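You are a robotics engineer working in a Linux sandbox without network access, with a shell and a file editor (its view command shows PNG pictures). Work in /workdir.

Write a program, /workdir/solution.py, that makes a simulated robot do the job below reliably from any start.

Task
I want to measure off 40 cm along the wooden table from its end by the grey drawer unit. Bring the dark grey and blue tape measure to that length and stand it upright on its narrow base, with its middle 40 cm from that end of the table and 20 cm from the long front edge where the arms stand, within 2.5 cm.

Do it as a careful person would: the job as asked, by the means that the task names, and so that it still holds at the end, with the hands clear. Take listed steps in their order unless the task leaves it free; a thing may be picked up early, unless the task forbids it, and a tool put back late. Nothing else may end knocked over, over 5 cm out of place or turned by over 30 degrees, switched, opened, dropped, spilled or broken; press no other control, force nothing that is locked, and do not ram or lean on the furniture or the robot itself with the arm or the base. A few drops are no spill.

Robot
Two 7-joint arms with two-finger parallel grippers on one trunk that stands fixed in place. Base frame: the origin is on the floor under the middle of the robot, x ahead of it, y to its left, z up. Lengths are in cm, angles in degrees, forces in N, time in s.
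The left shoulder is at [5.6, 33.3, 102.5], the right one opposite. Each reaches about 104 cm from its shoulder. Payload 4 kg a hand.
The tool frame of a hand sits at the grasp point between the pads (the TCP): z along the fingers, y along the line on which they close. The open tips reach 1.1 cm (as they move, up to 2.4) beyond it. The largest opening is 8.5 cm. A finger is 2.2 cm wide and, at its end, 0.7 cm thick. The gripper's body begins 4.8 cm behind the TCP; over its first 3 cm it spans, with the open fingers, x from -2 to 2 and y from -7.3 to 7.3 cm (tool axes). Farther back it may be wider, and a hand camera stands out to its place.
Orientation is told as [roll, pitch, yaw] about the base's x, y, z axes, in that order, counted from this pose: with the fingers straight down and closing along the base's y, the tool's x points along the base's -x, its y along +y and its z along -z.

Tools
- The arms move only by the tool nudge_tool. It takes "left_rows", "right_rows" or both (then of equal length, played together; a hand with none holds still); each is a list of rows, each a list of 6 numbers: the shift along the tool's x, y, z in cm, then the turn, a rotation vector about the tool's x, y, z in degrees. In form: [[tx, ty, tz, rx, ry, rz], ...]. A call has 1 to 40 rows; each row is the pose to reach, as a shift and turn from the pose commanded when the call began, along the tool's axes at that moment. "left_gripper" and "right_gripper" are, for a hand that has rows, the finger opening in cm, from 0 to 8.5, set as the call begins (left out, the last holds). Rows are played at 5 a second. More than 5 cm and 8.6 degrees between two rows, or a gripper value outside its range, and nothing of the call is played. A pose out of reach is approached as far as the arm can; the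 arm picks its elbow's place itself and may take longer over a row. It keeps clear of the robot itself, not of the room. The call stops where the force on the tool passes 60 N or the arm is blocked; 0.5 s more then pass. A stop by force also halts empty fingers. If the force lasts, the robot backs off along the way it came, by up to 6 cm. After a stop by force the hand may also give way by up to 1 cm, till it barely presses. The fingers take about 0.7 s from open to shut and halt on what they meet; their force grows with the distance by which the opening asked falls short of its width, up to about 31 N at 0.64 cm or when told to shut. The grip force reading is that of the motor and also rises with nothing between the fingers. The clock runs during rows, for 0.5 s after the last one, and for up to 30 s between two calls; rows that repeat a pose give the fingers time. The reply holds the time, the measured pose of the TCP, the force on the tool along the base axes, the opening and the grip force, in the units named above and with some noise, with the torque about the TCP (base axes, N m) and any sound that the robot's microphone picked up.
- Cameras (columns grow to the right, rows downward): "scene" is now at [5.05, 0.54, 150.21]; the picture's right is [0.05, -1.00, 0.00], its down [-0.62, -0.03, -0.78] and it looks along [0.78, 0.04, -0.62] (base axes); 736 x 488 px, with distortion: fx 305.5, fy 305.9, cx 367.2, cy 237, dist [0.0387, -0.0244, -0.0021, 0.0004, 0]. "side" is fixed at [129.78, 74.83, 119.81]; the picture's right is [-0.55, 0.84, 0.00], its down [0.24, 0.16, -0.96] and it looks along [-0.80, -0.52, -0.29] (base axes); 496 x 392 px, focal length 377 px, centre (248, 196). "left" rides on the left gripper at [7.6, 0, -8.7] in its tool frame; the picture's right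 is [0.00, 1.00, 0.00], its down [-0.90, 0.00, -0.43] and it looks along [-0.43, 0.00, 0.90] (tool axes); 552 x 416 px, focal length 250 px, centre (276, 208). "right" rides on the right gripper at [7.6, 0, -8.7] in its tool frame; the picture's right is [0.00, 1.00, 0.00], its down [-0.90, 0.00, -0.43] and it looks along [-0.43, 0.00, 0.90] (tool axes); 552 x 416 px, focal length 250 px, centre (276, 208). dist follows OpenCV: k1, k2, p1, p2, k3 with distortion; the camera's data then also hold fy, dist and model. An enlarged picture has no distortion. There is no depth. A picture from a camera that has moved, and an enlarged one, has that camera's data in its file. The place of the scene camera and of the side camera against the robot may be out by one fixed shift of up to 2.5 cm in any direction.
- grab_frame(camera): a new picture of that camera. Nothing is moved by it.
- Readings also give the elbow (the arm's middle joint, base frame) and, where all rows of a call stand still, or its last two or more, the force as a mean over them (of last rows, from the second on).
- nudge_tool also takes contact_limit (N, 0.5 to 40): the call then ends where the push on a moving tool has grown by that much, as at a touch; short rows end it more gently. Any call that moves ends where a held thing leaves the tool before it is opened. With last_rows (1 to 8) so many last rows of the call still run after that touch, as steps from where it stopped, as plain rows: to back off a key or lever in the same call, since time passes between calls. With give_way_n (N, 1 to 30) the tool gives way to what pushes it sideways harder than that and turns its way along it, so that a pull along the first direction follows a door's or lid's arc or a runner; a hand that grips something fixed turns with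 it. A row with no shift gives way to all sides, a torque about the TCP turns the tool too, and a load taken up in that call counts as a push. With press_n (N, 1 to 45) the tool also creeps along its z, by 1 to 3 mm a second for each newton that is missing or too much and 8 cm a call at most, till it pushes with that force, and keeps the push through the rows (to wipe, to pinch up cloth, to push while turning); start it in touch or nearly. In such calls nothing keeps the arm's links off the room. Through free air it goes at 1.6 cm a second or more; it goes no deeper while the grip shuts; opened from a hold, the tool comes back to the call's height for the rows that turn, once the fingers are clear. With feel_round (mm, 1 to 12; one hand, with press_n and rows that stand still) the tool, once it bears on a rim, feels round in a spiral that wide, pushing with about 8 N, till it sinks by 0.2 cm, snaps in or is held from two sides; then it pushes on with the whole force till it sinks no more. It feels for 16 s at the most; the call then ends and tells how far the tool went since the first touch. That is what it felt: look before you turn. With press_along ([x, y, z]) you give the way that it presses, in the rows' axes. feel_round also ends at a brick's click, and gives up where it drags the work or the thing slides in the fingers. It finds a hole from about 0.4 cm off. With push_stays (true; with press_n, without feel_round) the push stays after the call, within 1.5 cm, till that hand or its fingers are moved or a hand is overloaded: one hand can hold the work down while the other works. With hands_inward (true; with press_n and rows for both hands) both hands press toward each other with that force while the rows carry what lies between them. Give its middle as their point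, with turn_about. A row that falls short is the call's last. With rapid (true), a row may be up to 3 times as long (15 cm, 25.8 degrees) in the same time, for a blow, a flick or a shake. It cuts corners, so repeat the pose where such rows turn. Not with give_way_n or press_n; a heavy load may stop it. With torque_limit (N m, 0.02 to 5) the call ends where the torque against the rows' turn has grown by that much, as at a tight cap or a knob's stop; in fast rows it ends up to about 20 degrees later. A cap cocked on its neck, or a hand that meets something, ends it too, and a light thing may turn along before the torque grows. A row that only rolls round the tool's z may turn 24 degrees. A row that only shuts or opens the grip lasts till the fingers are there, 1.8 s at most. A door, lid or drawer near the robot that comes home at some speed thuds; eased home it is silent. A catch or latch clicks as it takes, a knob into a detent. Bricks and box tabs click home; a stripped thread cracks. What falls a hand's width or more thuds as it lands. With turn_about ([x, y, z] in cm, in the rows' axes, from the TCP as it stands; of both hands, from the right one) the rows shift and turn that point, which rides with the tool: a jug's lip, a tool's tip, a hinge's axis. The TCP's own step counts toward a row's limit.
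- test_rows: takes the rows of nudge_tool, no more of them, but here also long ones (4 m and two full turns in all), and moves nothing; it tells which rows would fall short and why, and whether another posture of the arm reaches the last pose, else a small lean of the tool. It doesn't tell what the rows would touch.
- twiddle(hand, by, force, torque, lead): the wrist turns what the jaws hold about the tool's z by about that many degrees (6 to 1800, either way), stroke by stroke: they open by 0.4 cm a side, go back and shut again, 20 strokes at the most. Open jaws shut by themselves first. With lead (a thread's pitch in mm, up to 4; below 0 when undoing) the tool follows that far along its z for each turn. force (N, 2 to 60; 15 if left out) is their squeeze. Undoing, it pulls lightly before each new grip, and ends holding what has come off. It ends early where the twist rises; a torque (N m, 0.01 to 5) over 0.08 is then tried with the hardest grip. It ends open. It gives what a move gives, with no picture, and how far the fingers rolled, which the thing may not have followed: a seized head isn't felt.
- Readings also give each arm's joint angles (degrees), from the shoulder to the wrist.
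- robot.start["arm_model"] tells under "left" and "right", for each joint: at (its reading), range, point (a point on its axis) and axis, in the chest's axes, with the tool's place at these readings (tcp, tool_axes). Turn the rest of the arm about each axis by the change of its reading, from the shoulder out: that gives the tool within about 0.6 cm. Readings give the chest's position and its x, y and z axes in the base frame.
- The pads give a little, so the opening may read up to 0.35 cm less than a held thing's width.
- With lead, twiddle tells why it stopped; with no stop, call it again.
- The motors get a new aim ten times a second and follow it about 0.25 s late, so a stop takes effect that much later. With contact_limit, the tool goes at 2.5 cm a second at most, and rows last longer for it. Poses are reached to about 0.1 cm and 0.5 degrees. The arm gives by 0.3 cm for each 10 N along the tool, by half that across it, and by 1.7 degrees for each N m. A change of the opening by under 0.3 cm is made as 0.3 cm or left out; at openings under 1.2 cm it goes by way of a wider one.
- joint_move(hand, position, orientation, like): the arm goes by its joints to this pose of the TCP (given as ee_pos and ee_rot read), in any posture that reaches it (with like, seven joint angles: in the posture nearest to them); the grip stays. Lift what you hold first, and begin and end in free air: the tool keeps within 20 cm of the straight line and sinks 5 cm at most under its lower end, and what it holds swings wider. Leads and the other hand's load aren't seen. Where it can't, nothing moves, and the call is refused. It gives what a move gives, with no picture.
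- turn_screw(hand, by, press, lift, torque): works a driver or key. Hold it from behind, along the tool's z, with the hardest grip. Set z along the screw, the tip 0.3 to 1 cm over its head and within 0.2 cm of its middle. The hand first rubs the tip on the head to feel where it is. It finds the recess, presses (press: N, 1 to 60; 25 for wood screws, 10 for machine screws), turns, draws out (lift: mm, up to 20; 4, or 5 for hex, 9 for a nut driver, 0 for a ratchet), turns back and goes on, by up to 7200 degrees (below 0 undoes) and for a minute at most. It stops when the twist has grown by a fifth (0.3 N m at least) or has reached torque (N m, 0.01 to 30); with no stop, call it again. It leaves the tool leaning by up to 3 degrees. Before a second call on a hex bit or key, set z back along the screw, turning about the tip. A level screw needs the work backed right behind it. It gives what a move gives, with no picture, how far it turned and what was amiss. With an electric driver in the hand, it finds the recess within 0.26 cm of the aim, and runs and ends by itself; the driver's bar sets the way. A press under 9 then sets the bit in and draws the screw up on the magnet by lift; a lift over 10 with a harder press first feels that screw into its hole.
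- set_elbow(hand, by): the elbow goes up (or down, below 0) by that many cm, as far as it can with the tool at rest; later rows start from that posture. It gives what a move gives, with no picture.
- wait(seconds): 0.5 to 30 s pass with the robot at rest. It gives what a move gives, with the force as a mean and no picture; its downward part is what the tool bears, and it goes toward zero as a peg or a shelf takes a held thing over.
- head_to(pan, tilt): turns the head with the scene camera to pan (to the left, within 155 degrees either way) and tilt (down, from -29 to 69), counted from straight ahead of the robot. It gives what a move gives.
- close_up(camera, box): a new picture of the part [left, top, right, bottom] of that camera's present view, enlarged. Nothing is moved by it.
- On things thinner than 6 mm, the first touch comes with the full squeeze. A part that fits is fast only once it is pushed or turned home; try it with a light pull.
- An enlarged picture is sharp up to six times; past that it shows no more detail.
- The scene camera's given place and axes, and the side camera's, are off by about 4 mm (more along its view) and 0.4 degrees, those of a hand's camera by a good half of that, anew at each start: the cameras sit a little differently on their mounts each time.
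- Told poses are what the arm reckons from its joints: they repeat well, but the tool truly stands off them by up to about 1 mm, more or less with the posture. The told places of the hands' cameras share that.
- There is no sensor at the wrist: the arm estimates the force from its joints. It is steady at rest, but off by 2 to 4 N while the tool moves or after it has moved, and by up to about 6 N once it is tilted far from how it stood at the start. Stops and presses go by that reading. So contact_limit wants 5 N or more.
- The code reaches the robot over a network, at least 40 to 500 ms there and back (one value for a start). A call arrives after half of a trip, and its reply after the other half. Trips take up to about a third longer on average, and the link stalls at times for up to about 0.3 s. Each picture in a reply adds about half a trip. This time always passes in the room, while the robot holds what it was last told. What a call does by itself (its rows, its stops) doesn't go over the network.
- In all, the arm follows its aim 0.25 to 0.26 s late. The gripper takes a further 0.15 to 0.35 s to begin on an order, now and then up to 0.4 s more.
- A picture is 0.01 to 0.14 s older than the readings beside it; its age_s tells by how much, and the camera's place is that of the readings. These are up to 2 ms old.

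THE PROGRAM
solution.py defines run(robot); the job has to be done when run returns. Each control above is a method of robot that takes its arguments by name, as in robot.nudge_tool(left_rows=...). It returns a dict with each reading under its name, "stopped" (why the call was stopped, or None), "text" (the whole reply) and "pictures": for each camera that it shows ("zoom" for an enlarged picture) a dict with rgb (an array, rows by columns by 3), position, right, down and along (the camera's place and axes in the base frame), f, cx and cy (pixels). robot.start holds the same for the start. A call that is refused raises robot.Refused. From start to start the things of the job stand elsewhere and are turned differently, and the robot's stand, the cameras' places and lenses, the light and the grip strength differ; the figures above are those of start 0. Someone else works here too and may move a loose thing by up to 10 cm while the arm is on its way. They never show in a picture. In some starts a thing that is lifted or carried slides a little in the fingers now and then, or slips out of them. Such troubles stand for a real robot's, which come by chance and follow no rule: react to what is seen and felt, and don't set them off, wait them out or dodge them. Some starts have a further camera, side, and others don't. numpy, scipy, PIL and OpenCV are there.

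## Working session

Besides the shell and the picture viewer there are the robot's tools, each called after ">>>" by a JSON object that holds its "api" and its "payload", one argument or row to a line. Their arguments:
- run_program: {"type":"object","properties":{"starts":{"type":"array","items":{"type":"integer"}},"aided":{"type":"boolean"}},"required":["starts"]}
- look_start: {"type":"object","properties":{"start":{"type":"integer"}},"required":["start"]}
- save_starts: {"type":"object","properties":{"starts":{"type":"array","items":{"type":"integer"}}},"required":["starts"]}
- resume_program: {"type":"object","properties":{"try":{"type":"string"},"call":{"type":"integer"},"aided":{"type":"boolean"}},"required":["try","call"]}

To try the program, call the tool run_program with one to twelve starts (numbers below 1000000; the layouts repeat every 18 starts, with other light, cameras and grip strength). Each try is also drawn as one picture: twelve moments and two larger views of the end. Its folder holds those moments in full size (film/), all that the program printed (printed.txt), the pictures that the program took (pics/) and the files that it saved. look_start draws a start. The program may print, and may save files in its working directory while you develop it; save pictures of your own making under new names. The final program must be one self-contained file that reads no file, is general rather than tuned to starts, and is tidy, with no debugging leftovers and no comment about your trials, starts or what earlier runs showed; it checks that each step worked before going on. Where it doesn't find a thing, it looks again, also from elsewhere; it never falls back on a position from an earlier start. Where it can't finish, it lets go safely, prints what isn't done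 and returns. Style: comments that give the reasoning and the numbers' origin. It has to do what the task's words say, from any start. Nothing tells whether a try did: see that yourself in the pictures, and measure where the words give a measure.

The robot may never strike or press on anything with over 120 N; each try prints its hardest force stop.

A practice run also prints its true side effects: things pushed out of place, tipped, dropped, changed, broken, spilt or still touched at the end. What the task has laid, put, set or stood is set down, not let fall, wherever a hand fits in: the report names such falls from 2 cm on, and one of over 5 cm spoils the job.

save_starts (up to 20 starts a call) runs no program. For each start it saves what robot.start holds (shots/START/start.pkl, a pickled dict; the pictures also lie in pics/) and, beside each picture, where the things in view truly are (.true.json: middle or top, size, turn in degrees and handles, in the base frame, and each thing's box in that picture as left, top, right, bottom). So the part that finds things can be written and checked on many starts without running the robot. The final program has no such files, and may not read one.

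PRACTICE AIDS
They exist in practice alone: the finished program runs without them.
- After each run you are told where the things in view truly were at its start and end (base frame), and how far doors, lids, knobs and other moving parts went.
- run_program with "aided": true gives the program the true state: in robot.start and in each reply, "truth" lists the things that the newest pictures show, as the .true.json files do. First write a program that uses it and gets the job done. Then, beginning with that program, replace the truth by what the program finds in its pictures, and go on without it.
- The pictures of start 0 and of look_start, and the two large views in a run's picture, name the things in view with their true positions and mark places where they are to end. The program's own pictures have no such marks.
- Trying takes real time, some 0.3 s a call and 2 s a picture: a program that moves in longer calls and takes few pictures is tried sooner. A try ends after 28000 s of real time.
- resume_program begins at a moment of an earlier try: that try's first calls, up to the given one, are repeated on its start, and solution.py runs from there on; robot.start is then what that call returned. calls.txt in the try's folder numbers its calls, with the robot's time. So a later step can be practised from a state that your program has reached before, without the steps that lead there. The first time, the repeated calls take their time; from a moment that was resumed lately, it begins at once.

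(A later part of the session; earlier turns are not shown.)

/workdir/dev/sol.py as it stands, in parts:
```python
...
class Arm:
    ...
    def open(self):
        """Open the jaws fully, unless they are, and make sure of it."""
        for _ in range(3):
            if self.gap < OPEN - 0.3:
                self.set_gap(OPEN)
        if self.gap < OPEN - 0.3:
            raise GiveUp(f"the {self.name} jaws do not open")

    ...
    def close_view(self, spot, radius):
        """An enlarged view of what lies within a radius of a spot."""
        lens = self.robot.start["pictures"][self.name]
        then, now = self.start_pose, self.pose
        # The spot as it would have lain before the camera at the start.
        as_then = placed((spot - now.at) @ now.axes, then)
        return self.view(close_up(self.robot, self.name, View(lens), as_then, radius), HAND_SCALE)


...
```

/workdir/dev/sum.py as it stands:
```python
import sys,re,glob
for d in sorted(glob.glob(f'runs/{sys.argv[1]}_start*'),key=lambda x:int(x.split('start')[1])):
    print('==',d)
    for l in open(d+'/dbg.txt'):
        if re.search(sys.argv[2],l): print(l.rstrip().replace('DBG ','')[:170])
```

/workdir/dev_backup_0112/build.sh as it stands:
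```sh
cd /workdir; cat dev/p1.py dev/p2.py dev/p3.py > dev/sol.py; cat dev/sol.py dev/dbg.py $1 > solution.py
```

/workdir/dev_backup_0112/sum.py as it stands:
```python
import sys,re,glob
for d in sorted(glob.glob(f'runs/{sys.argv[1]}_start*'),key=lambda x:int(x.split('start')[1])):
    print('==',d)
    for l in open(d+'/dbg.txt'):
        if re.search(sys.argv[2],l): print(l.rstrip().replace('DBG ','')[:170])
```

>>> {"api": "run_program", "payload": {
  "starts": [18,19,20,22,24,26],
  "aided": true
}}

```text
start 18: the program ran to its end; ended at 95 s after 44 calls; force stops 0; side effects: none; picture: runs/010_start18/film.png
truly, at the start (base frame, cm): tape measure middle [65.2, 32.0, 79.3], turned -90.0 degrees; table front top [71.5, 23.0, 76.0], turned -90.0 degrees
truly, at the end (base frame, cm): tape measure middle [78.1, -21.6, 79.3], turned -47.0 degrees; table front top [71.5, 23.0, 76.0], turned -90.0 degrees
truly, parts that move: laptop lid turns from 0 (shut) to 125 (open) degrees: 108.1 at the start, 108.1 to 108.1 on the way, 108.1 at the end; laptop power button slides from 0 (shut) to 2 (open) mm: -0 at the start, -0 to -0 on the way, -0 at the end; current dial turns from 0 (shut) to 240 (open) degrees: -0 at the start, -0 to -0 on the way, -0 at the end; fan tester switch turns from -9 (shut) to 9 (open) degrees: -9 at the start, -9 to -9 on the way, -9 at the end; blower rotor turns from 0 (shut) to 360 (open) degrees: -0 at the start, -0 to -0 on the way, -0 at the end
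Done: the tape measure stands 40.0 cm from the drawer end and 19.9 cm from the front edge.

start 19: the program ran to its end; ended at 88 s after 42 calls; force stops 0; side effects: none; picture: runs/010_start19/film.png
truly, at the start (base frame, cm): tape measure middle [62.1, 12.9, 79.3], turned -90.0 degrees; table front top [71.5, 28.0, 76.0], turned -90.0 degrees
truly, at the end (base frame, cm): tape measure middle [78.2, -16.9, 79.3], turned -106.0 degrees; table front top [71.5, 28.0, 76.0], turned -90.0 degrees
truly, parts that move: laptop power button slides from 0 (shut) to 2 (open) mm: -0 at the start, -0 to -0 on the way, -0 at the end; laptop lid turns from 0 (shut) to 125 (open) degrees: 108.1 at the start, 108.1 to 108.1 on the way, 108.1 at the end
Done: the tape measure stands 40.0 cm from the drawer end and 20.0 cm from the front edge.

start 20: the program ran to its end; ended at 84 s after 42 calls; force stops 0; side effects: none; picture: runs/010_start20/film.png
truly, at the start (base frame, cm): tape measure middle [68.3, 22.5, 79.3], turned -90.0 degrees; table front top [76.5, 23.0, 76.0], turned -90.0 degrees
truly, at the end (base frame, cm): tape measure middle [83.1, -21.9, 79.3], turned -120.0 degrees; table front top [76.5, 23.0, 76.0], turned -90.0 degrees
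truly, parts that move: laptop power button slides from 0 (shut) to 2 (open) mm: -0 at the start, -0 to -0 on the way, -0 at the end; blower rotor turns from 0 (shut) to 360 (open) degrees: -0 at the start, -0 to -0 on the way, -0 at the end; laptop lid turns from 0 (shut) to 125 (open) degrees: 108.1 at the start, 108.1 to 108.1 on the way, 108.1 at the end
Done: the tape measure stands 40.0 cm from the drawer end and 20.0 cm from the front edge.

start 22: the program ran to its end; ended at 100 s after 44 calls; force stops 0; side effects: none; picture: runs/010_start22/film.png
truly, at the start (base frame, cm): tape measure middle [73.4, 21.2, 79.3], turned -90.0 degrees; table front top [76.5, 33.0, 76.0], turned -90.0 degrees
truly, at the end (base frame, cm): tape measure middle [83.1, -11.7, 79.3], turned -103.0 degrees; table front top [76.5, 33.0, 76.0], turned -90.0 degrees
truly, parts that move: laptop power button slides from 0 (shut) to 2 (open) mm: -0 at the start, -0 to -0 on the way, -0 at the end; fan tester switch turns from -9 (shut) to 9 (open) degrees: -9 at the start, -9 to -9 on the way, -9 at the end; blower rotor turns from 0 (shut) to 360 (open) degrees: -0 at the start, -0 to -0 on the way, -0 at the end; laptop lid turns from 0 (shut) to 125 (open) degrees: 108.1 at the start, 108.1 to 108.1 on the way, 108.1 at the end
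Done: the tape measure stands 40.0 cm from the drawer end and 20.1 cm from the front edge.

start 24: the program ran to its end; ended at 77 s after 38 calls; force stops 0; side effects: none; picture: runs/010_start24/film.png
truly, at the start (base frame, cm): tape measure middle [66.0, 1.8, 79.3], turned -90.0 degrees; table front top [76.5, 28.0, 76.0], turned -90.0 degrees
truly, at the end (base frame, cm): tape measure middle [83.4, -16.8, 79.3], turned -121.0 degrees; table front top [76.5, 28.0, 76.0], turned -90.0 degrees
truly, parts that move: laptop power button slides from 0 (shut) to 2 (open) mm: -0 at the start, -0 to -0 on the way, -0 at the end; laptop lid turns from 0 (shut) to 125 (open) degrees: 108.1 at the start, 108.1 to 108.1 on the way, 108.1 at the end
Looking again: the tape measure has slid in the fingers.
Done: the tape measure stands 40.2 cm from the drawer end and 20.3 cm from the front edge.

start 26: the program ran to its end; ended at 80 s after 44 calls; force stops 0; side effects: none; picture: runs/010_start26/film.png
truly, at the start (base frame, cm): tape measure middle [77.8, 30.5, 79.3], turned -90.0 degrees; table front top [81.5, 28.0, 76.0], turned -90.0 degrees
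truly, at the end (base frame, cm): tape measure middle [87.9, -16.9, 79.3], turned -120.0 degrees; table front top [81.5, 28.0, 76.0], turned -90.0 degrees
truly, parts that move: laptop power button slides from 0 (shut) to 2 (open) mm: -0 at the start, -0 to -0 on the way, -0 at the end; current dial turns from 0 (shut) to 240 (open) degrees: -0 at the start, -0 to -0 on the way, -0 at the end; fan tester switch turns from -9 (shut) to 9 (open) degrees: -9 at the start, -9 to -9 on the way, -9 at the end; blower rotor turns from 0 (shut) to 360 (open) degrees: -0 at the start, -0 to -0 on the way, -0 at the end; laptop lid turns from 0 (shut) to 125 (open) degrees: 108.1 at the start, 108.1 to 108.1 on the way, 108.1 at the end
Done: the tape measure stands 40.0 cm from the drawer end and 20.1 cm from the front edge.
```

View /workdir/runs/010_start24/film.png

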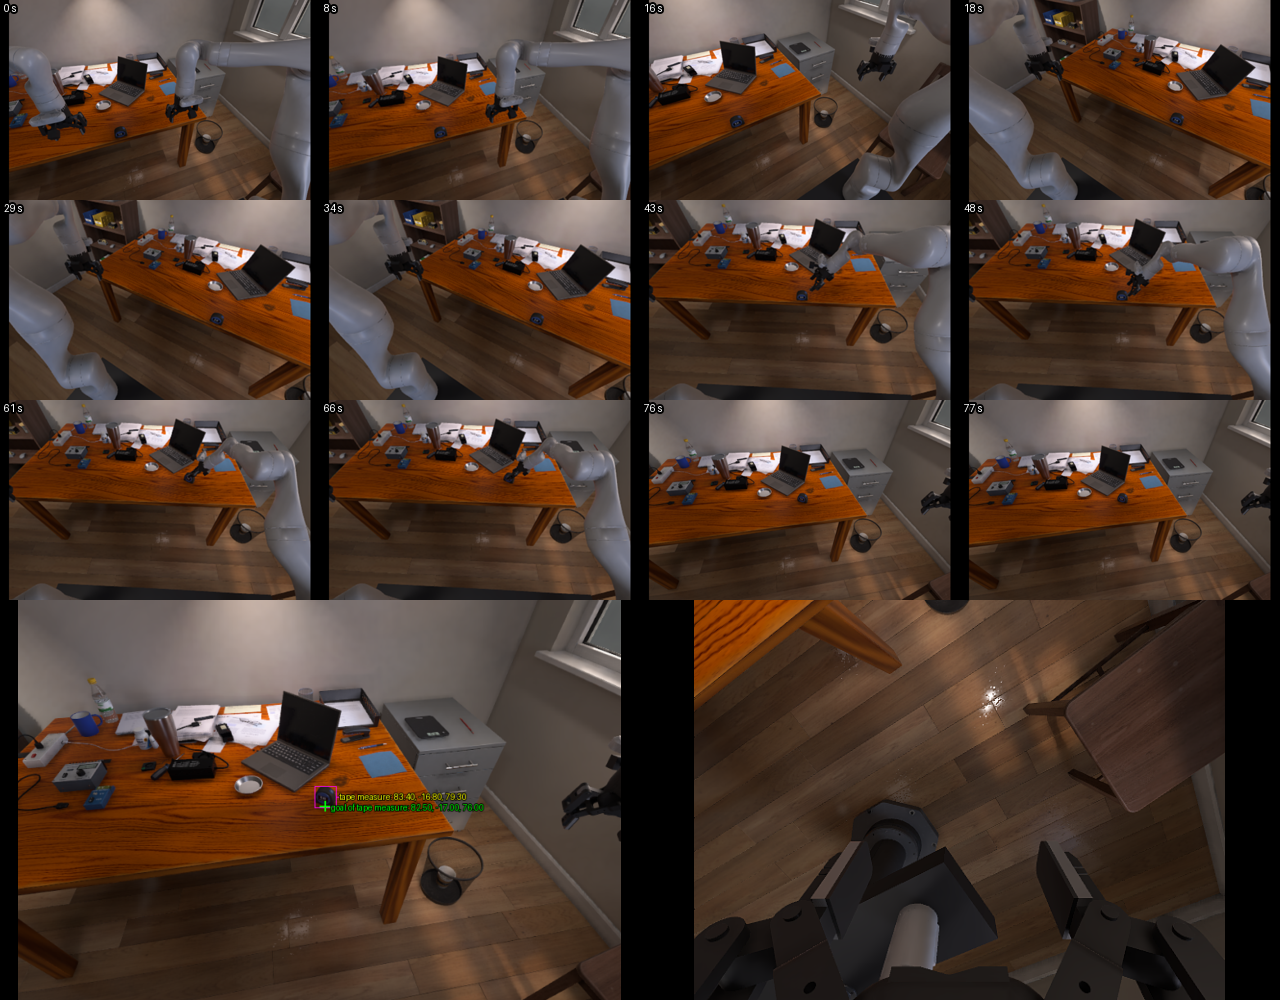

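```bash
cd /workdir && python3 dev/sum.py 010 'fit|in hand|choose|cpu|Looking|corner' | head -120; cat runs/010_start24/calls.txt
```

```text
== runs/010_start18
corner [58.21, -61.85, 75.62, 0.13] [0.04, 0.03, 0.05, 0.04]
fit [66.36 32.68 79.22] up [0. 0. 1.] yaw -92.0 q 0.79 (1.19, 0.307)
choose left axis 1 tilt 45 from 268 to [ 78.1 -21.8  75.9] -47 True 1.6 1988
fit [65.1  31.89 79.22] up [0. 0. 1.] yaw -91.6 q 0.76 (1.2, 0.126)
choose left axis 1 tilt 45 from 268 to [ 78.1 -21.8  75.9] -47 True 0.4 2043
fit [65.09 31.92 79.22] up [0. 0. 1.] yaw -90.6 q 0.82 (1.18, 0.132)
in hand [-0.   -0.01 -0.27] [72.08 15.79 81.51] q 0.87 swung -2.9 q 0.86
in hand [ 0.01 -0.01 -0.21] [72.01 -5.7  81.43] q 0.92 swung -1.4 q 0.91
in hand [ 0.01 -0.01 -0.11] [ 78.23 -21.83  81.58] q 0.9 swung -2.5 q 0.89
fit [ 77.96 -21.8   79.22] up [0. 0. 1.] yaw -47.2 q 0.81 (1.2, 0.156)
fit [ 80.13 -21.67  79.22] up [0. 0. 1.] yaw -45.2 q 0.81 (1.15, 0.208)
cpu 4.7
== runs/010_start19
corner [58.24, -56.89, 75.88, 0.01] [0.04, 0.03, 0.04, 0.03]
fit [60.73 12.85 79.48] up [0. 0. 1.] yaw -91.4 q 0.72 (1.19, 0.307)
choose right axis 1 tilt 35 from 89 to [ 78.2 -16.9  76.1] 74 True 0.5 2989
fit [62.22 12.84 79.48] up [0. 0. 1.] yaw -91.4 q 0.78 (1.26, 0.204)
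choose right axis 1 tilt 35 from 89 to [ 78.2 -16.9  76.1] 74 True -0.5 2997
fit [62.2  12.86 79.48] up [0. 0. 1.] yaw -91.0 q 0.81 (1.24, 0.2)
in hand [-0.01 -0.07 -0.2 ] [72.22  4.02 81.95] q 0.93 swung -0.1 q 0.93
in hand [ 0.    0.   -0.15] [72.17 -7.96 81.75] q 0.92 swung 0.5 q 0.92
in hand [-0.   -0.01 -0.19] [ 78.19 -16.93  81.79] q 0.93 swung -0.0 q 0.93
fit [ 78.28 -16.87  79.48] up [0. 0. 1.] yaw -106.3 q 0.78 (1.25, 0.203)
fit [ 76.37 -16.46  79.48] up [0. 0. 1.] yaw -108.2 q 0.71 (1.19, 0.294)
cpu 4.9
== runs/010_start20
corner [63.03, -62.02, 75.8, 0.03] [0.02, 0.04, 0.02, 0.01]
fit [68.4  22.57 79.4 ] up [0. 0. 1.] yaw -95.3 q 0.67 (1.19, 0.278)
choose right axis 1 tilt 45 from 85 to [ 83. -22.  76.] 55 True 1.1 1613
fit [68.04 22.36 79.4 ] up [0. 0. 1.] yaw -90.0 q 0.75 (1.25, 0.175)
choose right axis 1 tilt 45 from 90 to [ 83. -22.  76.] 60 True 0.7 1663
fit [68.08 22.34 79.4 ] up [0. 0. 1.] yaw -90.3 q 0.78 (1.25, 0.181)
in hand [ 0.01  0.09 -0.03] [76.98  9.04 81.77] q 0.8 swung 0.6 q 0.8
in hand [ 0.04  0.1  -0.02] [76.98 -8.53 82.04] q 0.81 swung 1.1 q 0.82
in hand [ 0.05  0.1  -0.12] [ 82.96 -21.91  81.83] q 0.87 swung 0.5 q 0.87
fit [ 82.97 -22.03  79.4 ] up [0. 0. 1.] yaw -121.0 q 0.78 (1.24, 0.195)
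fit [ 83.13 -21.31  79.4 ] up [0. 0. 1.] yaw -126.1 q 0.69 (1.19, 0.283)
cpu 4.5
== runs/010_start22
corner [63.06, -51.68, 75.58, -0.0] [0.03, 0.03, 0.03, 0.04]
fit [75.83 21.75 79.18] up [0. 0. 1.] yaw -93.2 q 0.78 (1.2, 0.327)
choose left axis 0 tilt 45 from -3 to [ 83.1 -11.7  75.8] -18 True 1.9 524
fit [73.34 21.32 79.18] up [0. 0. 1.] yaw -89.3 q 0.81 (1.21, 0.251)
choose left axis 0 tilt 45 from 1 to [ 83.1 -11.7  75.8] -14 True 0.6 878
fit [73.45 21.39 79.18] up [0. 0. 1.] yaw -89.9 q 0.82 (1.2, 0.283)
in hand [-0.1   0.01 -0.36] [77.08 11.66 81.31] q 0.91 swung -0.6 q 0.91
in hand [-0.04  0.01 -0.36] [76.91 -1.77 81.25] q 0.9 swung -0.6 q 0.9
in hand [-0.   -0.   -0.33] [ 83.06 -11.7   81.41] q 0.9 swung -0.6 q 0.9
fit [ 83.17 -11.63  79.18] up [0. 0. 1.] yaw -104.3 q 0.8 (1.2, 0.267)
fit [ 85.84 -11.86  79.18] up [0. 0. 1.] yaw -104.2 q 0.78 (1.19, 0.32)
cpu 3.9
== runs/010_start24
corner [63.23, -56.9, 75.81, -0.1] [0.08, 0.07, 0.06, 0.05]
fit [65.08  1.5  79.41] up [0. 0. 1.] yaw -92.4 q 0.72 (1.16, 0.327)
choose right axis 1 tilt 35 from 88 to [ 83.3 -16.9  76.1] 58 True 0.5 1894
fit [66.09  1.84 79.41] up [0. 0. 1.] yaw -91.3 q 0.76 (1.24, 0.19)
choose right axis 1 tilt 35 from 89 to [ 83.3 -16.9  76.1] 59 True -0.4 1875
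fit [66.07  1.87 79.41] up [0. 0. 1.] yaw -89.9 q 0.78 (1.24, 0.189)
in hand [ 0.19  0.31 -3.21] [ 83.57 -16.81  78.93] q 0.92 swung -0.6 q 0.92
Looking again: the tape measure has slid in the fingers.
fit [ 83.59 -16.76  79.41] up [0. 0. 1.] yaw -122.2 q 0.79 (1.24, 0.205)
fit [ 82.42 -17.19  79.41] up [0. 0. 1.] yaw -123.7 q 0.74 (1.19, 0.295)
cpu 4.2
== runs/010_start26
corner [67.9, -56.9, 75.65, -0.1] [0.03, 0.06, 0.03, 0.04]
fit [77.62 30.52 79.25] up [0. 0. 1.] yaw -93.7 q 0.77 (1.19, 0.309)
choose left axis 0 tilt 57 from -4 to [ 88.  -16.9  75.9] -34 True 4.6 311
fit [77.92 30.6  79.25] up [0. 0. 1.] yaw -90.3 q 0.81 (1.19, 0.278)
choose left axis 0 tilt 57 from 0 to [ 88.  -16.9  75.9] -30 True 3.5 307
fit [77.97 30.54 79.25] up [0. 0. 1.] yaw -90.5 q 0.82 (1.2, 0.285)
in hand [-0.   -0.    0.03] [82.11 16.39 81.87] q 0.8 swung -0.4 q 0.81
in hand [ 0.05 -0.02 -0.14] [81.88 -2.85 81.57] q 0.79 swung -1.2 q 0.82
in hand [ 0.09 -0.06 -0.25] [ 88.13 -16.91  81.67] q 0.78 swung -1.3 q 0.82
fit [ 88.05 -16.89  79.25] up [0. 0. 1.] yaw -120.0 q 0.82 (1.2, 0.265)
fit [ 87.69 -17.41  79.25] up [0. 0. 1.] yaw -121.1 q 0.77 (1.19, 0.293)
cpu 3.6
1 7.5 s joint_move
2 14.4 s joint_move
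3 15.8 s head_to
4 16.0 s grab_frame
5 18.1 s head_to
6 18.3 s grab_frame
7 23.2 s joint_move
8 23.5 s grab_frame
9 28.4 s joint_move
10 28.6 s grab_frame
11 30.7 s joint_move
12 30.9 s grab_frame
13 34.5 s joint_move
14 36.1 s head_to
15 36.3 s grab_frame
16 36.7 s close_up
17 42.9 s joint_move
18 43.2 s close_up
19 44.6 s test_rows
20 45.9 s nudge_tool
21 46.1 s close_up
22 48.1 s nudge_tool
23 51.2 s nudge_tool
24 51.4 s close_up
25 54.1 s nudge_tool
26 55.2 s nudge_tool
27 58.5 s nudge_tool
28 58.8 s close_up
29 60.8 s wait
30 63.0 s nudge_tool
31 66.0 s nudge_tool
32 68.2 s nudge_tool
33 69.5 s nudge_tool
34 69.7 s close_up
35 74.3 s joint_move
36 75.7 s head_to
37 75.9 s grab_frame
38 76.3 s close_up
```

```bash
cd /workdir && python3 - <<'EOF'
s=open('dev/p2.py').read()
old="        # The spot as it would have lain before the camera at the start.\n"
assert old in s
open('dev/p2.py','w').write(s.replace(old,"        # The camera rides on the tool, so its first picture's data serve to frame the spot.\n"))
EOF
sh dev/build.sh && grep -v DBG dev/sol.py > dev/final.py && cp dev/final.py solution.py && python3 -c "import solution" && grep -n -i -E "trial|start [0-9]|run[s ]|earlier|debug|open\(|pickle|truth" solution.py; sed -n 560,760p solution.py
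```

```text
369:        self.sense = sense  # 1 where `along` runs to the robot's left, else -1
654:    def open(self):
931:        arm.open()
1091:        arm.open()
1145:        arm.open()
1172:                arm.open()
        # Strain grows near a joint's end, with the arm nearly straight, with the elbow
        # swung out, and with a straight wrist, where small moves spin the forearm.
        slack = self.upper + self.fore - reach[..., 0]
        strain = ((1 - ramp(spare, 0, 35)) ** 2).sum(-1) * 3 + 3 * (1 - ramp(slack, 0, 6)) ** 2
        strain += (np.tile(self.SWIVELS, 2) / 60) ** 2 + (1 - ramp(np.abs(joints[..., 5]), 5, 25))
        strain += (joints[..., 4] / 180) ** 2
        return joints, np.where((spare.min(-1) > 8) & (slack > 1.5), strain, np.inf)

    def strain(self, pose):
        """About 0 for an easy pose, 3 for an awkward one, infinite out of reach."""
        return self.postures(pose)[1].min(-1)

    def posture(self, pose):
        joints, strain = self.postures(pose)
        return joints[strain.argmin()]


LEVEL_HAND = np.diag([-1.0, 1.0, -1.0])  # the tool's axes at roll, pitch and yaw zero


class Arm:
    """One arm with its gripper and camera."""

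    def __init__(self, robot, name, readings):
        self.robot, self.name, self.readings = robot, name, readings
        chest = Pose(np.array(readings["chest position"]), np.array(readings["chest axes"]).T)
        self.model = Kinematics(robot.start["arm_model"][name], chest)
        self.camera_offset = None
        self.start_pose = self.pose

    @property
    def pose(self):
        turned = Rotation.from_euler("xyz", self.readings[self.name + "_ee_rot"], degrees=True)
        return Pose(np.array(self.readings[self.name + "_ee_pos"]), turned.as_matrix() @ LEVEL_HAND)

    @property
    def gap(self):
        return self.readings[self.name + "_finger_gap"]

    def row(self, pose):
        now = self.pose
        return np.append((pose.at - now.at) @ now.axes, turn_between(now.axes, pose.axes))

    def can_follow(self, poses):
        """Whether straight moves through these poses stay in reach."""
        rows = [self.row(pose).tolist() for pose in poses]
        text = self.robot.test_rows(**{self.name + "_rows": rows})["text"]
        return "short" not in text

    def play(self, rows, gap=None, **options):
        """Play rows; gives the reason if they were stopped."""
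        if gap is not None:
            options[self.name + "_gripper"] = float(gap)
        self.readings.update(self.robot.nudge_tool(**{self.name + "_rows": rows}, **options))
        return self.readings["stopped"]

    def glide(self, pose, step=3.0, **options):
        """Go straight to a pose, `step` cm a row; gives the reason if it was stopped."""
        row = self.row(pose)
        length, angle = np.linalg.norm(row[:3]), np.linalg.norm(row[3:])
        count = int(np.clip(np.ceil(max(length / step, angle / (2.5 * min(step, 3.0)))), 1, 40))
        return self.play(np.outer(np.arange(1, count + 1) / count, row).tolist(), **options)

    def reach(self, pose, step=3.0, **options):
        """Glide through free air, and make sure of having arrived."""
        stopped = self.glide(pose, step, **options)
        if stopped or not self.is_at(pose):
            raise Setback(f"the {self.name} hand did not get through ({stopped or 'out of reach'})")

    def is_at(self, pose):
        return alike(self.pose, pose, 0.8, 3)  # allows for the arm's give under a load

    def rise(self, height):
        now = self.pose
        if now.at[2] < height - 0.5:
            self.glide(Pose(np.append(now.at[:2], height), now.axes))

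    def travel(self, pose):
        """Go by the joints, which also brings the arm into a good posture."""
        angles = Rotation.from_matrix(pose.axes @ LEVEL_HAND).as_euler("xyz", degrees=True)
        try:
            self.readings.update(self.robot.joint_move(
                hand=self.name, position=pose.at.tolist(), orientation=angles.tolist(),
                like=self.model.posture(pose).tolist()))
        except self.robot.Refused as refusal:
            if not self.can_follow([pose]):
                raise Setback(f"the {self.name} hand finds no way ({refusal})")
        if not self.is_at(pose):
            self.reach(pose)

    def set_gap(self, gap):
        """Open or shut the jaws; the still rows give them the second they need."""
        self.play([[0.0] * 6] * 5, gap)

    def open(self):
        """Open the jaws fully, unless they are, and make sure of it."""
        for _ in range(3):
            if self.gap < OPEN - 0.3:
                self.set_gap(OPEN)
        if self.gap < OPEN - 0.3:
            raise GiveUp(f"the {self.name} jaws do not open")

    def wait(self, seconds):
        self.readings.update(self.robot.wait(seconds=seconds))

    def park(self):
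        """Out beside the shoulder: clear of the table, the other arm and the head's view."""
        side = np.sign(self.model.shoulder[1])
        pose = Pose(self.model.shoulder + (29, side * 27, 5), hand_axes(side * 30, 5))
        if not self.is_at(pose):
            self.travel(pose)

    def view(self, picture, scale=1.0):
        tool = self.pose
        shift = 0.0 if self.camera_offset is None else tool.axes @ self.camera_offset
        return View(picture, shift, hand_solids(tool, self.gap), scale)

    def picture(self):
        return self.robot.grab_frame(camera=self.name)["pictures"][self.name]

    def close_view(self, spot, radius):
        """An enlarged view of what lies within a radius of a spot."""
        lens = self.robot.start["pictures"][self.name]
        then, now = self.start_pose, self.pose
        # The camera rides on the tool, so its first picture's data serve to frame the spot.
        as_then = placed((spot - now.at) @ now.axes, then)
        return self.view(close_up(self.robot, self.name, View(lens), as_then, radius), HAND_SCALE)


# ---------------------------------------------------------------- planning

LIFT = 2.5  # clears cables and flat things, and leaves it little way to fall if it slips
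TURN_OVER = 6.5  # height of its middle while it is stood up: a corner is 4.9 cm away
LANE = 14.0  # depth at which it is carried: far from the edge, short of the clutter
HOVER = 15.0  # joint moves may sink 5 cm, and must still clear the 6.7 cm case
STAND_OFF = 6.5  # the open tips then wait about 2 cm short of the case
# Past these tilts the wrist (leaning forward) or the camera (leaning back) nears the table.
TILTS = np.array([-33, -25, -10, 5, 15, 25, 35, 45, 57, 65])
HEADINGS = np.arange(0, 360, 15)
ONE_MOVE = 5.0  # the cost of one more pick and place, in units of strain

Grip = namedtuple("Grip", "arm axis tilt pose cost")  # axis: the case's, across the jaws
Move = namedtuple("Move", "grip spot heading ends_upright cost")


def backed_off(pose, distance):
    return Pose(pose.at - distance * pose.axes[..., 2], pose.axes)


def hover_over(pose, table):
    """Back along the fingers and up, with the case in view between them."""
    at = backed_off(pose, 8.0).at
    at[..., 2] = np.maximum(at[..., 2], table.height + HOVER)
    return Pose(at, pose.axes)


def relative(pose, frame):
    return Pose((pose.at - frame.at) @ frame.axes, frame.axes.T @ pose.axes)


def compose(frame, pose):
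    return Pose(placed(pose.at, frame), frame.axes @ pose.axes)


def holding(tape, held):
    """The tool's pose that brings a case held so (tool frame) to a pose."""
    axes = tape.axes @ held.axes.T
    return Pose(tape.at - axes @ held.at, axes)


def upright_tilt(held):
    """The hand's tilt at which a case held so (tool frame) stands upright."""
    return np.degrees(np.arctan2(held.axes[0, 2], -held.axes[2, 2]))


def can_stand_up(grip, held):
    """Whether this grip leaves the base free, and an allowed tilt brings it underneath."""
    return grip.axis != 2 and TILTS[0] - 3 < upright_tilt(held) < TILTS[-1] + 3


class Planner:
    """Chooses arm, grip and resting place for the next move."""

    def __init__(self, arms, table, room):
        self.arms, self.table, self.room = arms, table, room
        self.goal = table.point(FROM_END, FROM_FRONT)
        self.ease = {}

    def crowding(self, pose):
        """A cost for the fingers, and a low camera, coming near other things."""
        parts = np.array([(0, -5, 0), (0, 5, 0), (0, -7, -5), (0, 7, -5), CAMERA, (0, 0, -12)])
        points = pose.at[..., None, :] + parts @ np.swapaxes(pose.axes, -1, -2)
        low = 1 - ramp(points[..., 2] - self.table.height, 5, 10)
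        return 4 * (low * (1 - ramp(self.room(points), 0, 5))).max(-1)

    def effort(self, arm, pose):
        """The cost of working at a pose, coming and going by way of its hover."""
        strain = np.maximum(arm.model.strain(pose), arm.model.strain(hover_over(pose, self.table)))
        # A hand that lies low, or has its camera underneath, has less room to spare.
        tilt = np.degrees(np.arcsin(pose.axes[..., 2, 0]))
        lowness = ramp(tilt, 40, 65) ** 2 + ramp(-tilt, -10, 30)
```

```bash
cd /workdir && sed -i 's/def open(self)/def open_jaws(self)/; s/arm\.open()/arm.open_jaws()/' dev/p2.py dev/p3.py && sh dev/build.sh && grep -v DBG dev/sol.py > dev/final.py && cp dev/final.py solution.py && python3 -c "import solution" && grep -n "open" solution.py | head -30; md5sum solution.py
```

```text
25:OPEN = 8.5  # the jaws' largest opening
205:    The mount is out by a few mm, about as much as the open jaws clear the case's
206:    length. The open fingertips, whose size the robot's data give, show it when they
654:    def open_jaws(self):
660:            raise GiveUp(f"the {self.name} jaws do not open")
695:STAND_OFF = 6.5  # the open tips then wait about 2 cm short of the case
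928:        """Find a hand camera's offset once, with the open fingers over bare wood."""
931:        arm.open_jaws()
1091:        arm.open_jaws()
1138:        """Lower the case till the table bears it, then open and draw back."""
1145:        arm.open_jaws()
1172:                arm.open_jaws()
9065d5f026e3a8df9573cb06cd9d139f  solution.py
```

>>> {"api": "run_program", "payload": {
  "starts": [100,101,102,103,104,105,106,107,108,109,110,111],
  "aided": false
}}

```text
start 100: the program ran to its end; ended at 159 s after 91 calls; force stops 0; side effects: none; picture: runs/011_start100/film.png
truly, at the start (base frame, cm): tape measure middle [71.4, 33.1, 79.3], turned -90.0 degrees
truly, at the end (base frame, cm): tape measure middle [83.3, -11.8, 79.3], turned -123.0 degrees; table front top [76.5, 33.0, 76.0], turned -90.0 degrees
truly, parts that move: laptop power button slides from 0 (shut) to 2 (open) mm: -0 at the start, -0 to -0 on the way, -0 at the end; current dial turns from 0 (shut) to 240 (open) degrees: -0 at the start, -0 to -0 on the way, -0 at the end; quiet fan rotor turns from 0 (shut) to 360 (open) degrees: 0 at the start, 0 to 0 on the way, 0 at the end; fan tester switch turns from -9 (shut) to 9 (open) degrees: -9 at the start, -9 to -9 on the way, -9 at the end; blower rotor turns from 0 (shut) to 360 (open) degrees: -0 at the start, -0 to -0 on the way, -0 at the end; laptop lid turns from 0 (shut) to 125 (open) degrees: 108.1 at the start, 108.1 to 108.1 on the way, 108.1 at the end
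Looking again: the tape measure has slid in the fingers.
Looking again: the tape measure has slid in the fingers.
Looking again: the tape measure has slid in the fingers.
Done: the tape measure stands 40.2 cm from the drawer end and 20.0 cm from the front edge.

start 101: the program ran to its end; ended at 73 s after 42 calls; force stops 0; side effects: none; picture: runs/011_start101/film.png
truly, at the start (base frame, cm): tape measure middle [70.3, 7.6, 79.3], turned -90.0 degrees; table front top [76.5, 23.0, 76.0], turned -90.0 degrees
truly, at the end (base frame, cm): tape measure middle [83.1, -21.9, 79.3], turned -120.0 degrees; table front top [76.5, 23.0, 76.0], turned -90.0 degrees
truly, parts that move: laptop power button slides from 0 (shut) to 2 (open) mm: -0 at the start, -0 to -0 on the way, -0 at the end; laptop lid turns from 0 (shut) to 125 (open) degrees: 108.1 at the start, 108.1 to 108.1 on the way, 108.1 at the end
Done: the tape measure stands 39.9 cm from the drawer end and 20.0 cm from the front edge.

start 102: the program ran to its end; ended at 101 s after 44 calls; force stops 0; side effects: none; picture: runs/011_start102/film.png
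truly, at the start (base frame, cm): tape measure middle [70.3, 20.4, 79.3], turned -90.0 degrees; table front top [76.5, 33.0, 76.0], turned -90.0 degrees
truly, at the end (base frame, cm): tape measure middle [83.0, -11.9, 79.3], turned -45.0 degrees; table front top [76.5, 33.0, 76.0], turned -90.0 degrees
truly, parts that move: laptop power button slides from 0 (shut) to 2 (open) mm: -0 at the start, -0 to -0 on the way, -0 at the end; fan tester switch turns from -9 (shut) to 9 (open) degrees: -9 at the start, -9 to -9 on the way, -9 at the end; blower rotor turns from 0 (shut) to 360 (open) degrees: -0 at the start, -0 to -0 on the way, -0 at the end; laptop lid turns from 0 (shut) to 125 (open) degrees: 108.1 at the start, 108.1 to 108.1 on the way, 108.1 at the end
Done: the tape measure stands 39.9 cm from the drawer end and 19.9 cm from the front edge.

start 103: the program ran to its end; ended at 72 s after 38 calls; force stops 0; side effects: none; picture: runs/011_start103/film.png
truly, at the start (base frame, cm): tape measure middle [69.8, -3.1, 79.3], turned -90.0 degrees; table front top [76.5, 28.0, 76.0], turned -90.0 degrees
truly, at the end (base frame, cm): tape measure middle [83.1, -16.9, 79.3], turned -121.0 degrees; table front top [76.5, 28.0, 76.0], turned -90.0 degrees
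truly, parts that move: laptop power button slides from 0 (shut) to 2 (open) mm: -0 at the start, -0 to -0 on the way, -0 at the end; laptop lid turns from 0 (shut) to 125 (open) degrees: 108.1 at the start, 108.1 to 108.1 on the way, 108.1 at the end
Done: the tape measure stands 40.0 cm from the drawer end and 19.9 cm from the front edge.

start 104: the program ran to its end; ended at 90 s after 42 calls; force stops 0; side effects: none; picture: runs/011_start104/film.png
truly, at the start (base frame, cm): tape measure middle [74.6, 5.8, 79.3], turned -90.0 degrees; table front top [71.5, 23.0, 76.0], turned -90.0 degrees
truly, at the end (base frame, cm): tape measure middle [78.3, -21.6, 79.3], turned -105.0 degrees; table front top [71.5, 23.0, 76.0], turned -90.0 degrees
truly, parts that move: laptop power button slides from 0 (shut) to 2 (open) mm: -0 at the start, -0 to -0 on the way, -0 at the end; laptop lid turns from 0 (shut) to 125 (open) degrees: 108.1 at the start, 108.1 to 108.1 on the way, 108.1 at the end; blower rotor turns from 0 (shut) to 360 (open) degrees: -0 at the start, -0 to -0 on the way, -0 at the end
Done: the tape measure stands 40.0 cm from the drawer end and 20.1 cm from the front edge.

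start 105: the program ran to its end; ended at 97 s after 54 calls; force stops 0; side effects: none; picture: runs/011_start105/film.png
truly, at the start (base frame, cm): tape measure middle [68.7, 10.0, 79.3], turned -90.0 degrees; table front top [76.5, 28.0, 76.0], turned -90.0 degrees
truly, at the end (base frame, cm): tape measure middle [83.3, -16.6, 79.3], turned -129.0 degrees; table front top [76.5, 28.0, 76.0], turned -90.0 degrees
truly, parts that move: laptop power button slides from 0 (shut) to 2 (open) mm: -0 at the start, -0 to -0 on the way, -0 at the end; laptop lid turns from 0 (shut) to 125 (open) degrees: 108.1 at the start, 108.1 to 108.1 on the way, 108.1 at the end
Looking again: the tape measure has slid in the fingers.
Looking again: the tape measure has slid in the fingers.
Done: the tape measure stands 40.2 cm from the drawer end and 20.0 cm from the front edge.

start 106: the program ran to its end; ended at 89 s after 44 calls; force stops 0; side effects: none; picture: runs/011_start106/film.png
truly, at the start (base frame, cm): tape measure middle [85.8, 11.2, 79.3], turned -90.0 degrees; table front top [81.5, 33.0, 76.0], turned -90.0 degrees
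truly, at the end (base frame, cm): tape measure middle [87.9, -11.8, 79.3], turned -104.0 degrees; table front top [81.5, 33.0, 76.0], turned -90.0 degrees
truly, parts that move: laptop power button slides from 0 (shut) to 2 (open) mm: -0 at the start, -0 to -0 on the way, -0 at the end; blower rotor turns from 0 (shut) to 360 (open) degrees: -0 at the start, -0 to -0 on the way, -0 at the end; laptop lid turns from 0 (shut) to 125 (open) degrees: 108.1 at the start, 108.1 to 108.1 on the way, 108.1 at the end
Done: the tape measure stands 40.1 cm from the drawer end and 19.9 cm from the front edge.

start 107: the program ran to its end; ended at 138 s after 81 calls; force stops 0; side effects: none; picture: runs/011_start107/film.png
truly, at the start (base frame, cm): tape measure middle [88.6, 32.4, 79.3], turned -90.0 degrees; table front top [81.5, 23.0, 76.0], turned -90.0 degrees
truly, at the end (base frame, cm): tape measure middle [88.2, -21.9, 79.3], turned -144.0 degrees; table front top [81.5, 23.0, 76.0], turned -90.0 degrees
truly, parts that move: laptop power button slides from 0 (shut) to 2 (open) mm: -0 at the start, -0 to -0 on the way, -0 at the end; fan tester switch turns from -9 (shut) to 9 (open) degrees: -9 at the start, -9 to -9 on the way, -9 at the end; blower rotor turns from 0 (shut) to 360 (open) degrees: -0 at the start, -0 to -0 on the way, -0 at the end; quiet fan rotor turns from 0 (shut) to 360 (open) degrees: 0 at the start, 0 to 0 on the way, 0 at the end; current dial turns from 0 (shut) to 240 (open) degrees: -0 at the start, -0 to -0 on the way, -0 at the end; laptop lid turns from 0 (shut) to 125 (open) degrees: 108.1 at the start, 108.1 to 108.1 on the way, 108.1 at the end
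Looking again: the tape measure has slid in the fingers.
Done: the tape measure stands 40.1 cm from the drawer end and 20.0 cm from the front edge.

start 108: the program ran to its end; ended at 105 s after 48 calls; force stops 0; side effects: none; picture: runs/011_start108/film.png
truly, at the start (base frame, cm): tape measure middle [65.2, 32.0, 79.3], turned -90.0 degrees; table front top [71.5, 23.0, 76.0], turned -90.0 degrees
truly, at the end (base frame, cm): tape measure middle [78.2, -21.8, 79.3], turned -45.0 degrees; table front top [71.5, 23.0, 76.0], turned -90.0 degrees
truly, parts that move: laptop power button slides from 0 (shut) to 2 (open) mm: -0 at the start, -0 to -0 on the way, -0 at the end; fan tester switch turns from -9 (shut) to 9 (open) degrees: -9 at the start, -9 to -9 on the way, -9 at the end; current dial turns from 0 (shut) to 240 (open) degrees: -0 at the start, -0 to -0 on the way, -0 at the end; load switch turns from -9 (shut) to 9 (open) degrees: -9 at the start, -9 to -9 on the way, -9 at the end; quiet fan rotor turns from 0 (shut) to 360 (open) degrees: 0 at the start, 0 to 0 on the way, 0 at the end; blower rotor turns from 0 (shut) to 360 (open) degrees: -0 at the start, -0 to -0 on the way, -0 at the end; laptop lid turns from 0 (shut) to 125 (open) degrees: 108.1 at the start, 108.1 to 108.1 on the way, 108.1 at the end
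Done: the tape measure stands 40.2 cm from the drawer end and 19.7 cm from the front edge.

start 109: the program ran to its end; ended at 92 s after 42 calls; force stops 0; side effects: none; picture: runs/011_start109/film.png
truly, at the start (base frame, cm): tape measure middle [62.1, 12.9, 79.3], turned -90.0 degrees; table front top [71.5, 28.0, 76.0], turned -90.0 degrees
truly, at the end (base frame, cm): tape measure middle [78.3, -17.2, 79.3], turned -107.0 degrees; table front top [71.5, 28.0, 76.0], turned -90.0 degrees
truly, parts that move: laptop power button slides from 0 (shut) to 2 (open) mm: -0 at the start, -0 to -0 on the way, -0 at the end; laptop lid turns from 0 (shut) to 125 (open) degrees: 108.1 at the start, 108.1 to 108.1 on the way, 108.1 at the end
Done: the tape measure stands 40.1 cm from the drawer end and 20.0 cm from the front edge.

start 110: the program ran to its end; ended at 83 s after 42 calls; force stops 0; side effects: none; picture: runs/011_start110/film.png
truly, at the start (base frame, cm): tape measure middle [68.3, 22.5, 79.3], turned -90.0 degrees; table front top [76.5, 23.0, 76.0], turned -90.0 degrees
truly, at the end (base frame, cm): tape measure middle [83.2, -22.1, 79.3], turned -120.0 degrees; table front top [76.5, 23.0, 76.0], turned -90.0 degrees
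truly, parts that move: laptop power button slides from 0 (shut) to 2 (open) mm: -0 at the start, -0 to -0 on the way, -0 at the end; blower rotor turns from 0 (shut) to 360 (open) degrees: -0 at the start, -0 to -0 on the way, -0 at the end; laptop lid turns from 0 (shut) to 125 (open) degrees: 108.1 at the start, 108.1 to 108.1 on the way, 108.1 at the end
Done: the tape measure stands 40.0 cm from the drawer end and 19.9 cm from the front edge.

start 111: the program ran to its end; ended at 145 s after 62 calls; force stops 0; side effects: none; picture: runs/011_start111/film.png
truly, at the start (base frame, cm): tape measure middle [74.1, 45.8, 79.3], turned -90.0 degrees; table front top [81.5, 33.0, 76.0], turned -90.0 degrees
truly, at the end (base frame, cm): tape measure middle [88.6, -12.1, 79.3], turned -109.0 degrees; table front top [81.5, 33.0, 76.0], turned -90.0 degrees
truly, parts that move: laptop power button slides from 0 (shut) to 2 (open) mm: -0 at the start, -0 to -0 on the way, -0 at the end; blower rotor turns from 0 (shut) to 360 (open) degrees: -0 at the start, -0 to -0 on the way, -0 at the end; laptop lid turns from 0 (shut) to 125 (open) degrees: 108.1 at the start, 108.1 to 108.1 on the way, 108.1 at the end
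Looking again: the tape measure has slid in the fingers.
Done: the tape measure stands 39.9 cm from the drawer end and 20.5 cm from the front edge.
```

View /workdir/runs/011_start100/film.png

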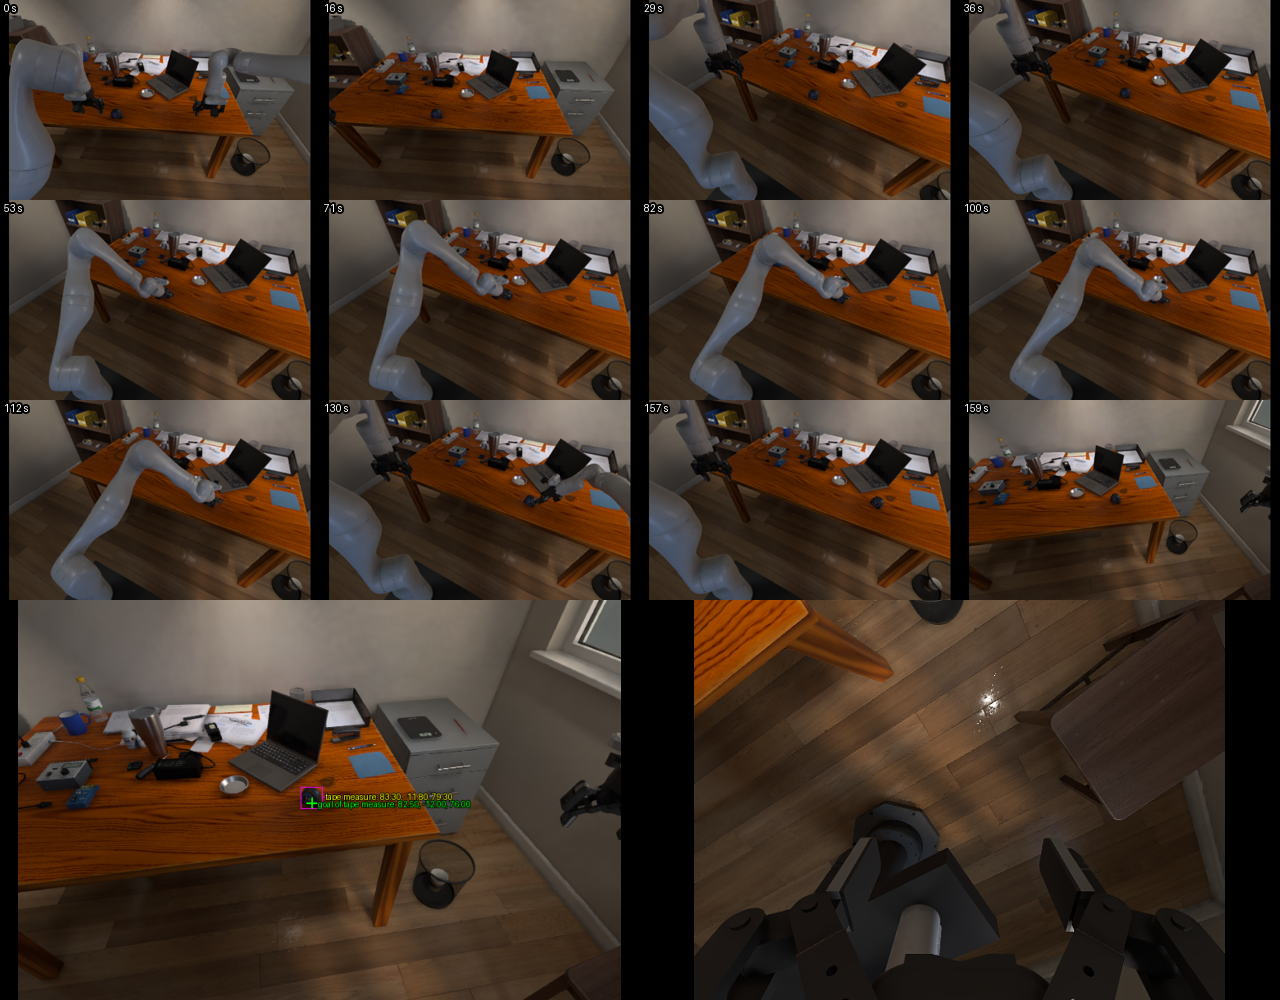

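View /workdir/runs/011_start111/film.png

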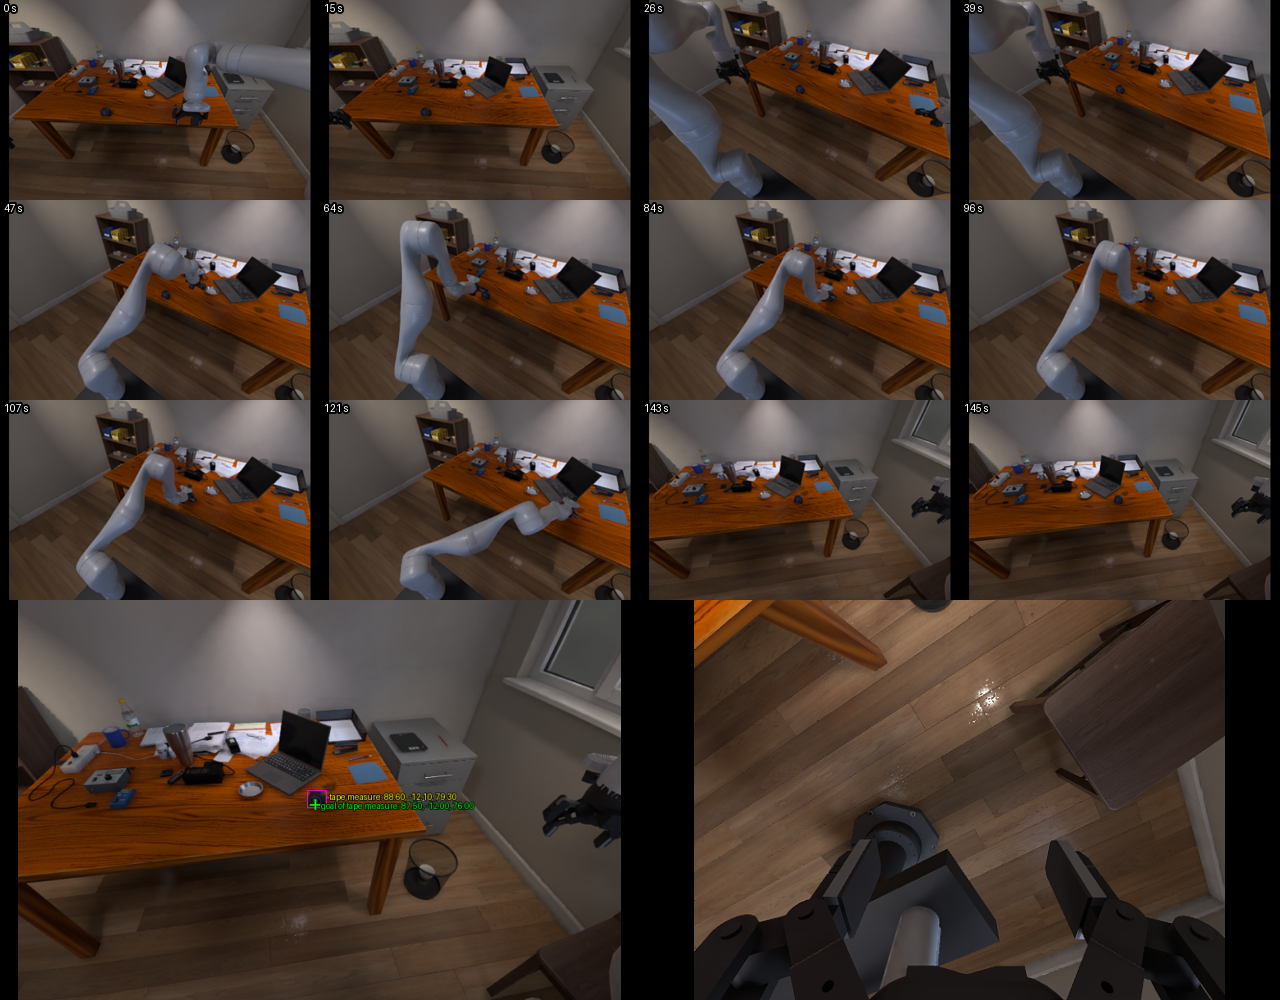

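```bash
cd /workdir && ls runs/011_start100 runs/011_start100/pics | head -70; cat runs/011_start100/printed.txt; cat runs/011_start111/calls.txt | tr '\n' ';'
```

```text
runs/011_start100:
calls.txt
film
film.png
pics
printed.txt
solution.py

runs/011_start100/pics:
000_left.json
000_left.png
000_right.json
000_right.png
000_scene.json
000_scene.png
000_side.json
000_side.png
006_scene.json
006_scene.png
008_scene.json
008_scene.png
010_right.json
010_right.png
013_right.json
013_right.png
015_right.json
015_right.png
019_scene.json
019_scene.png
020_zoom.json
020_zoom.png
022_left.json
022_left.png
025_zoom.json
025_zoom.png
028_zoom.json
028_zoom.png
032_zoom.json
032_zoom.png
037_zoom.json
037_zoom.png
044_zoom.json
044_zoom.png
048_zoom.json
048_zoom.png
052_zoom.json
052_zoom.png
057_zoom.json
057_zoom.png
064_zoom.json
064_zoom.png
068_zoom.json
068_zoom.png
071_zoom.json
071_zoom.png
077_zoom.json
077_zoom.png
084_zoom.json
084_zoom.png
088_zoom.json
088_zoom.png
091_zoom.json
091_zoom.png
095_zoom.json
095_zoom.png
100_zoom.json
100_zoom.png
107_zoom.json
107_zoom.png
111_scene.json
Looking again: the tape measure has slid in the fingers.
Looking again: the tape measure has slid in the fingers.
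Looking again: the tape measure has slid in the fingers.
Done: the tape measure stands 40.2 cm from the drawer end and 20.0 cm from the front edge.
1 8.1 s joint_move;2 15.5 s joint_move;3 17.3 s head_to;4 17.8 s grab_frame;5 20.2 s head_to;6 20.7 s grab_frame;7 25.6 s joint_move;8 26.1 s grab_frame;9 30.9 s joint_move;10 31.4 s grab_frame;11 34.3 s joint_move;12 34.8 s grab_frame;13 39.4 s joint_move;14 40.9 s head_to;15 41.4 s grab_frame;16 42.1 s close_up;17 46.8 s joint_move;18 47.3 s grab_frame;19 55.5 s joint_move;20 55.9 s close_up;21 64.1 s joint_move;22 64.6 s close_up;23 66.1 s test_rows;24 68.0 s nudge_tool;25 68.5 s close_up;26 70.8 s nudge_tool;27 74.4 s nudge_tool;28 74.9 s close_up;29 77.7 s nudge_tool;30 80.8 s nudge_tool;31 83.9 s nudge_tool;32 84.3 s close_up;33 86.6 s wait;34 90.1 s nudge_tool;35 93.2 s nudge_tool;36 95.6 s nudge_tool;37 97.2 s nudge_tool;38 97.6 s close_up;39 98.9 s test_rows;40 100.9 s nudge_tool;41 101.4 s close_up;42 103.7 s nudge_tool;43 107.2 s nudge_tool;44 107.7 s close_up;45 110.3 s nudge_tool;46 111.7 s nudge_tool;47 114.1 s nudge_tool;48 114.6 s close_up;49 117.7 s nudge_tool;50 118.2 s close_up;51 120.9 s nudge_tool;52 121.3 s close_up;53 123.6 s nudge_tool;54 128.5 s nudge_tool;55 130.9 s nudge_tool;56 133.4 s nudge_tool;57 135.2 s nudge_tool;58 135.6 s close_up;59 141.2 s joint_move;60 143.1 s head_to;61 143.6 s grab_frame;62 144.3 s close_up;
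```

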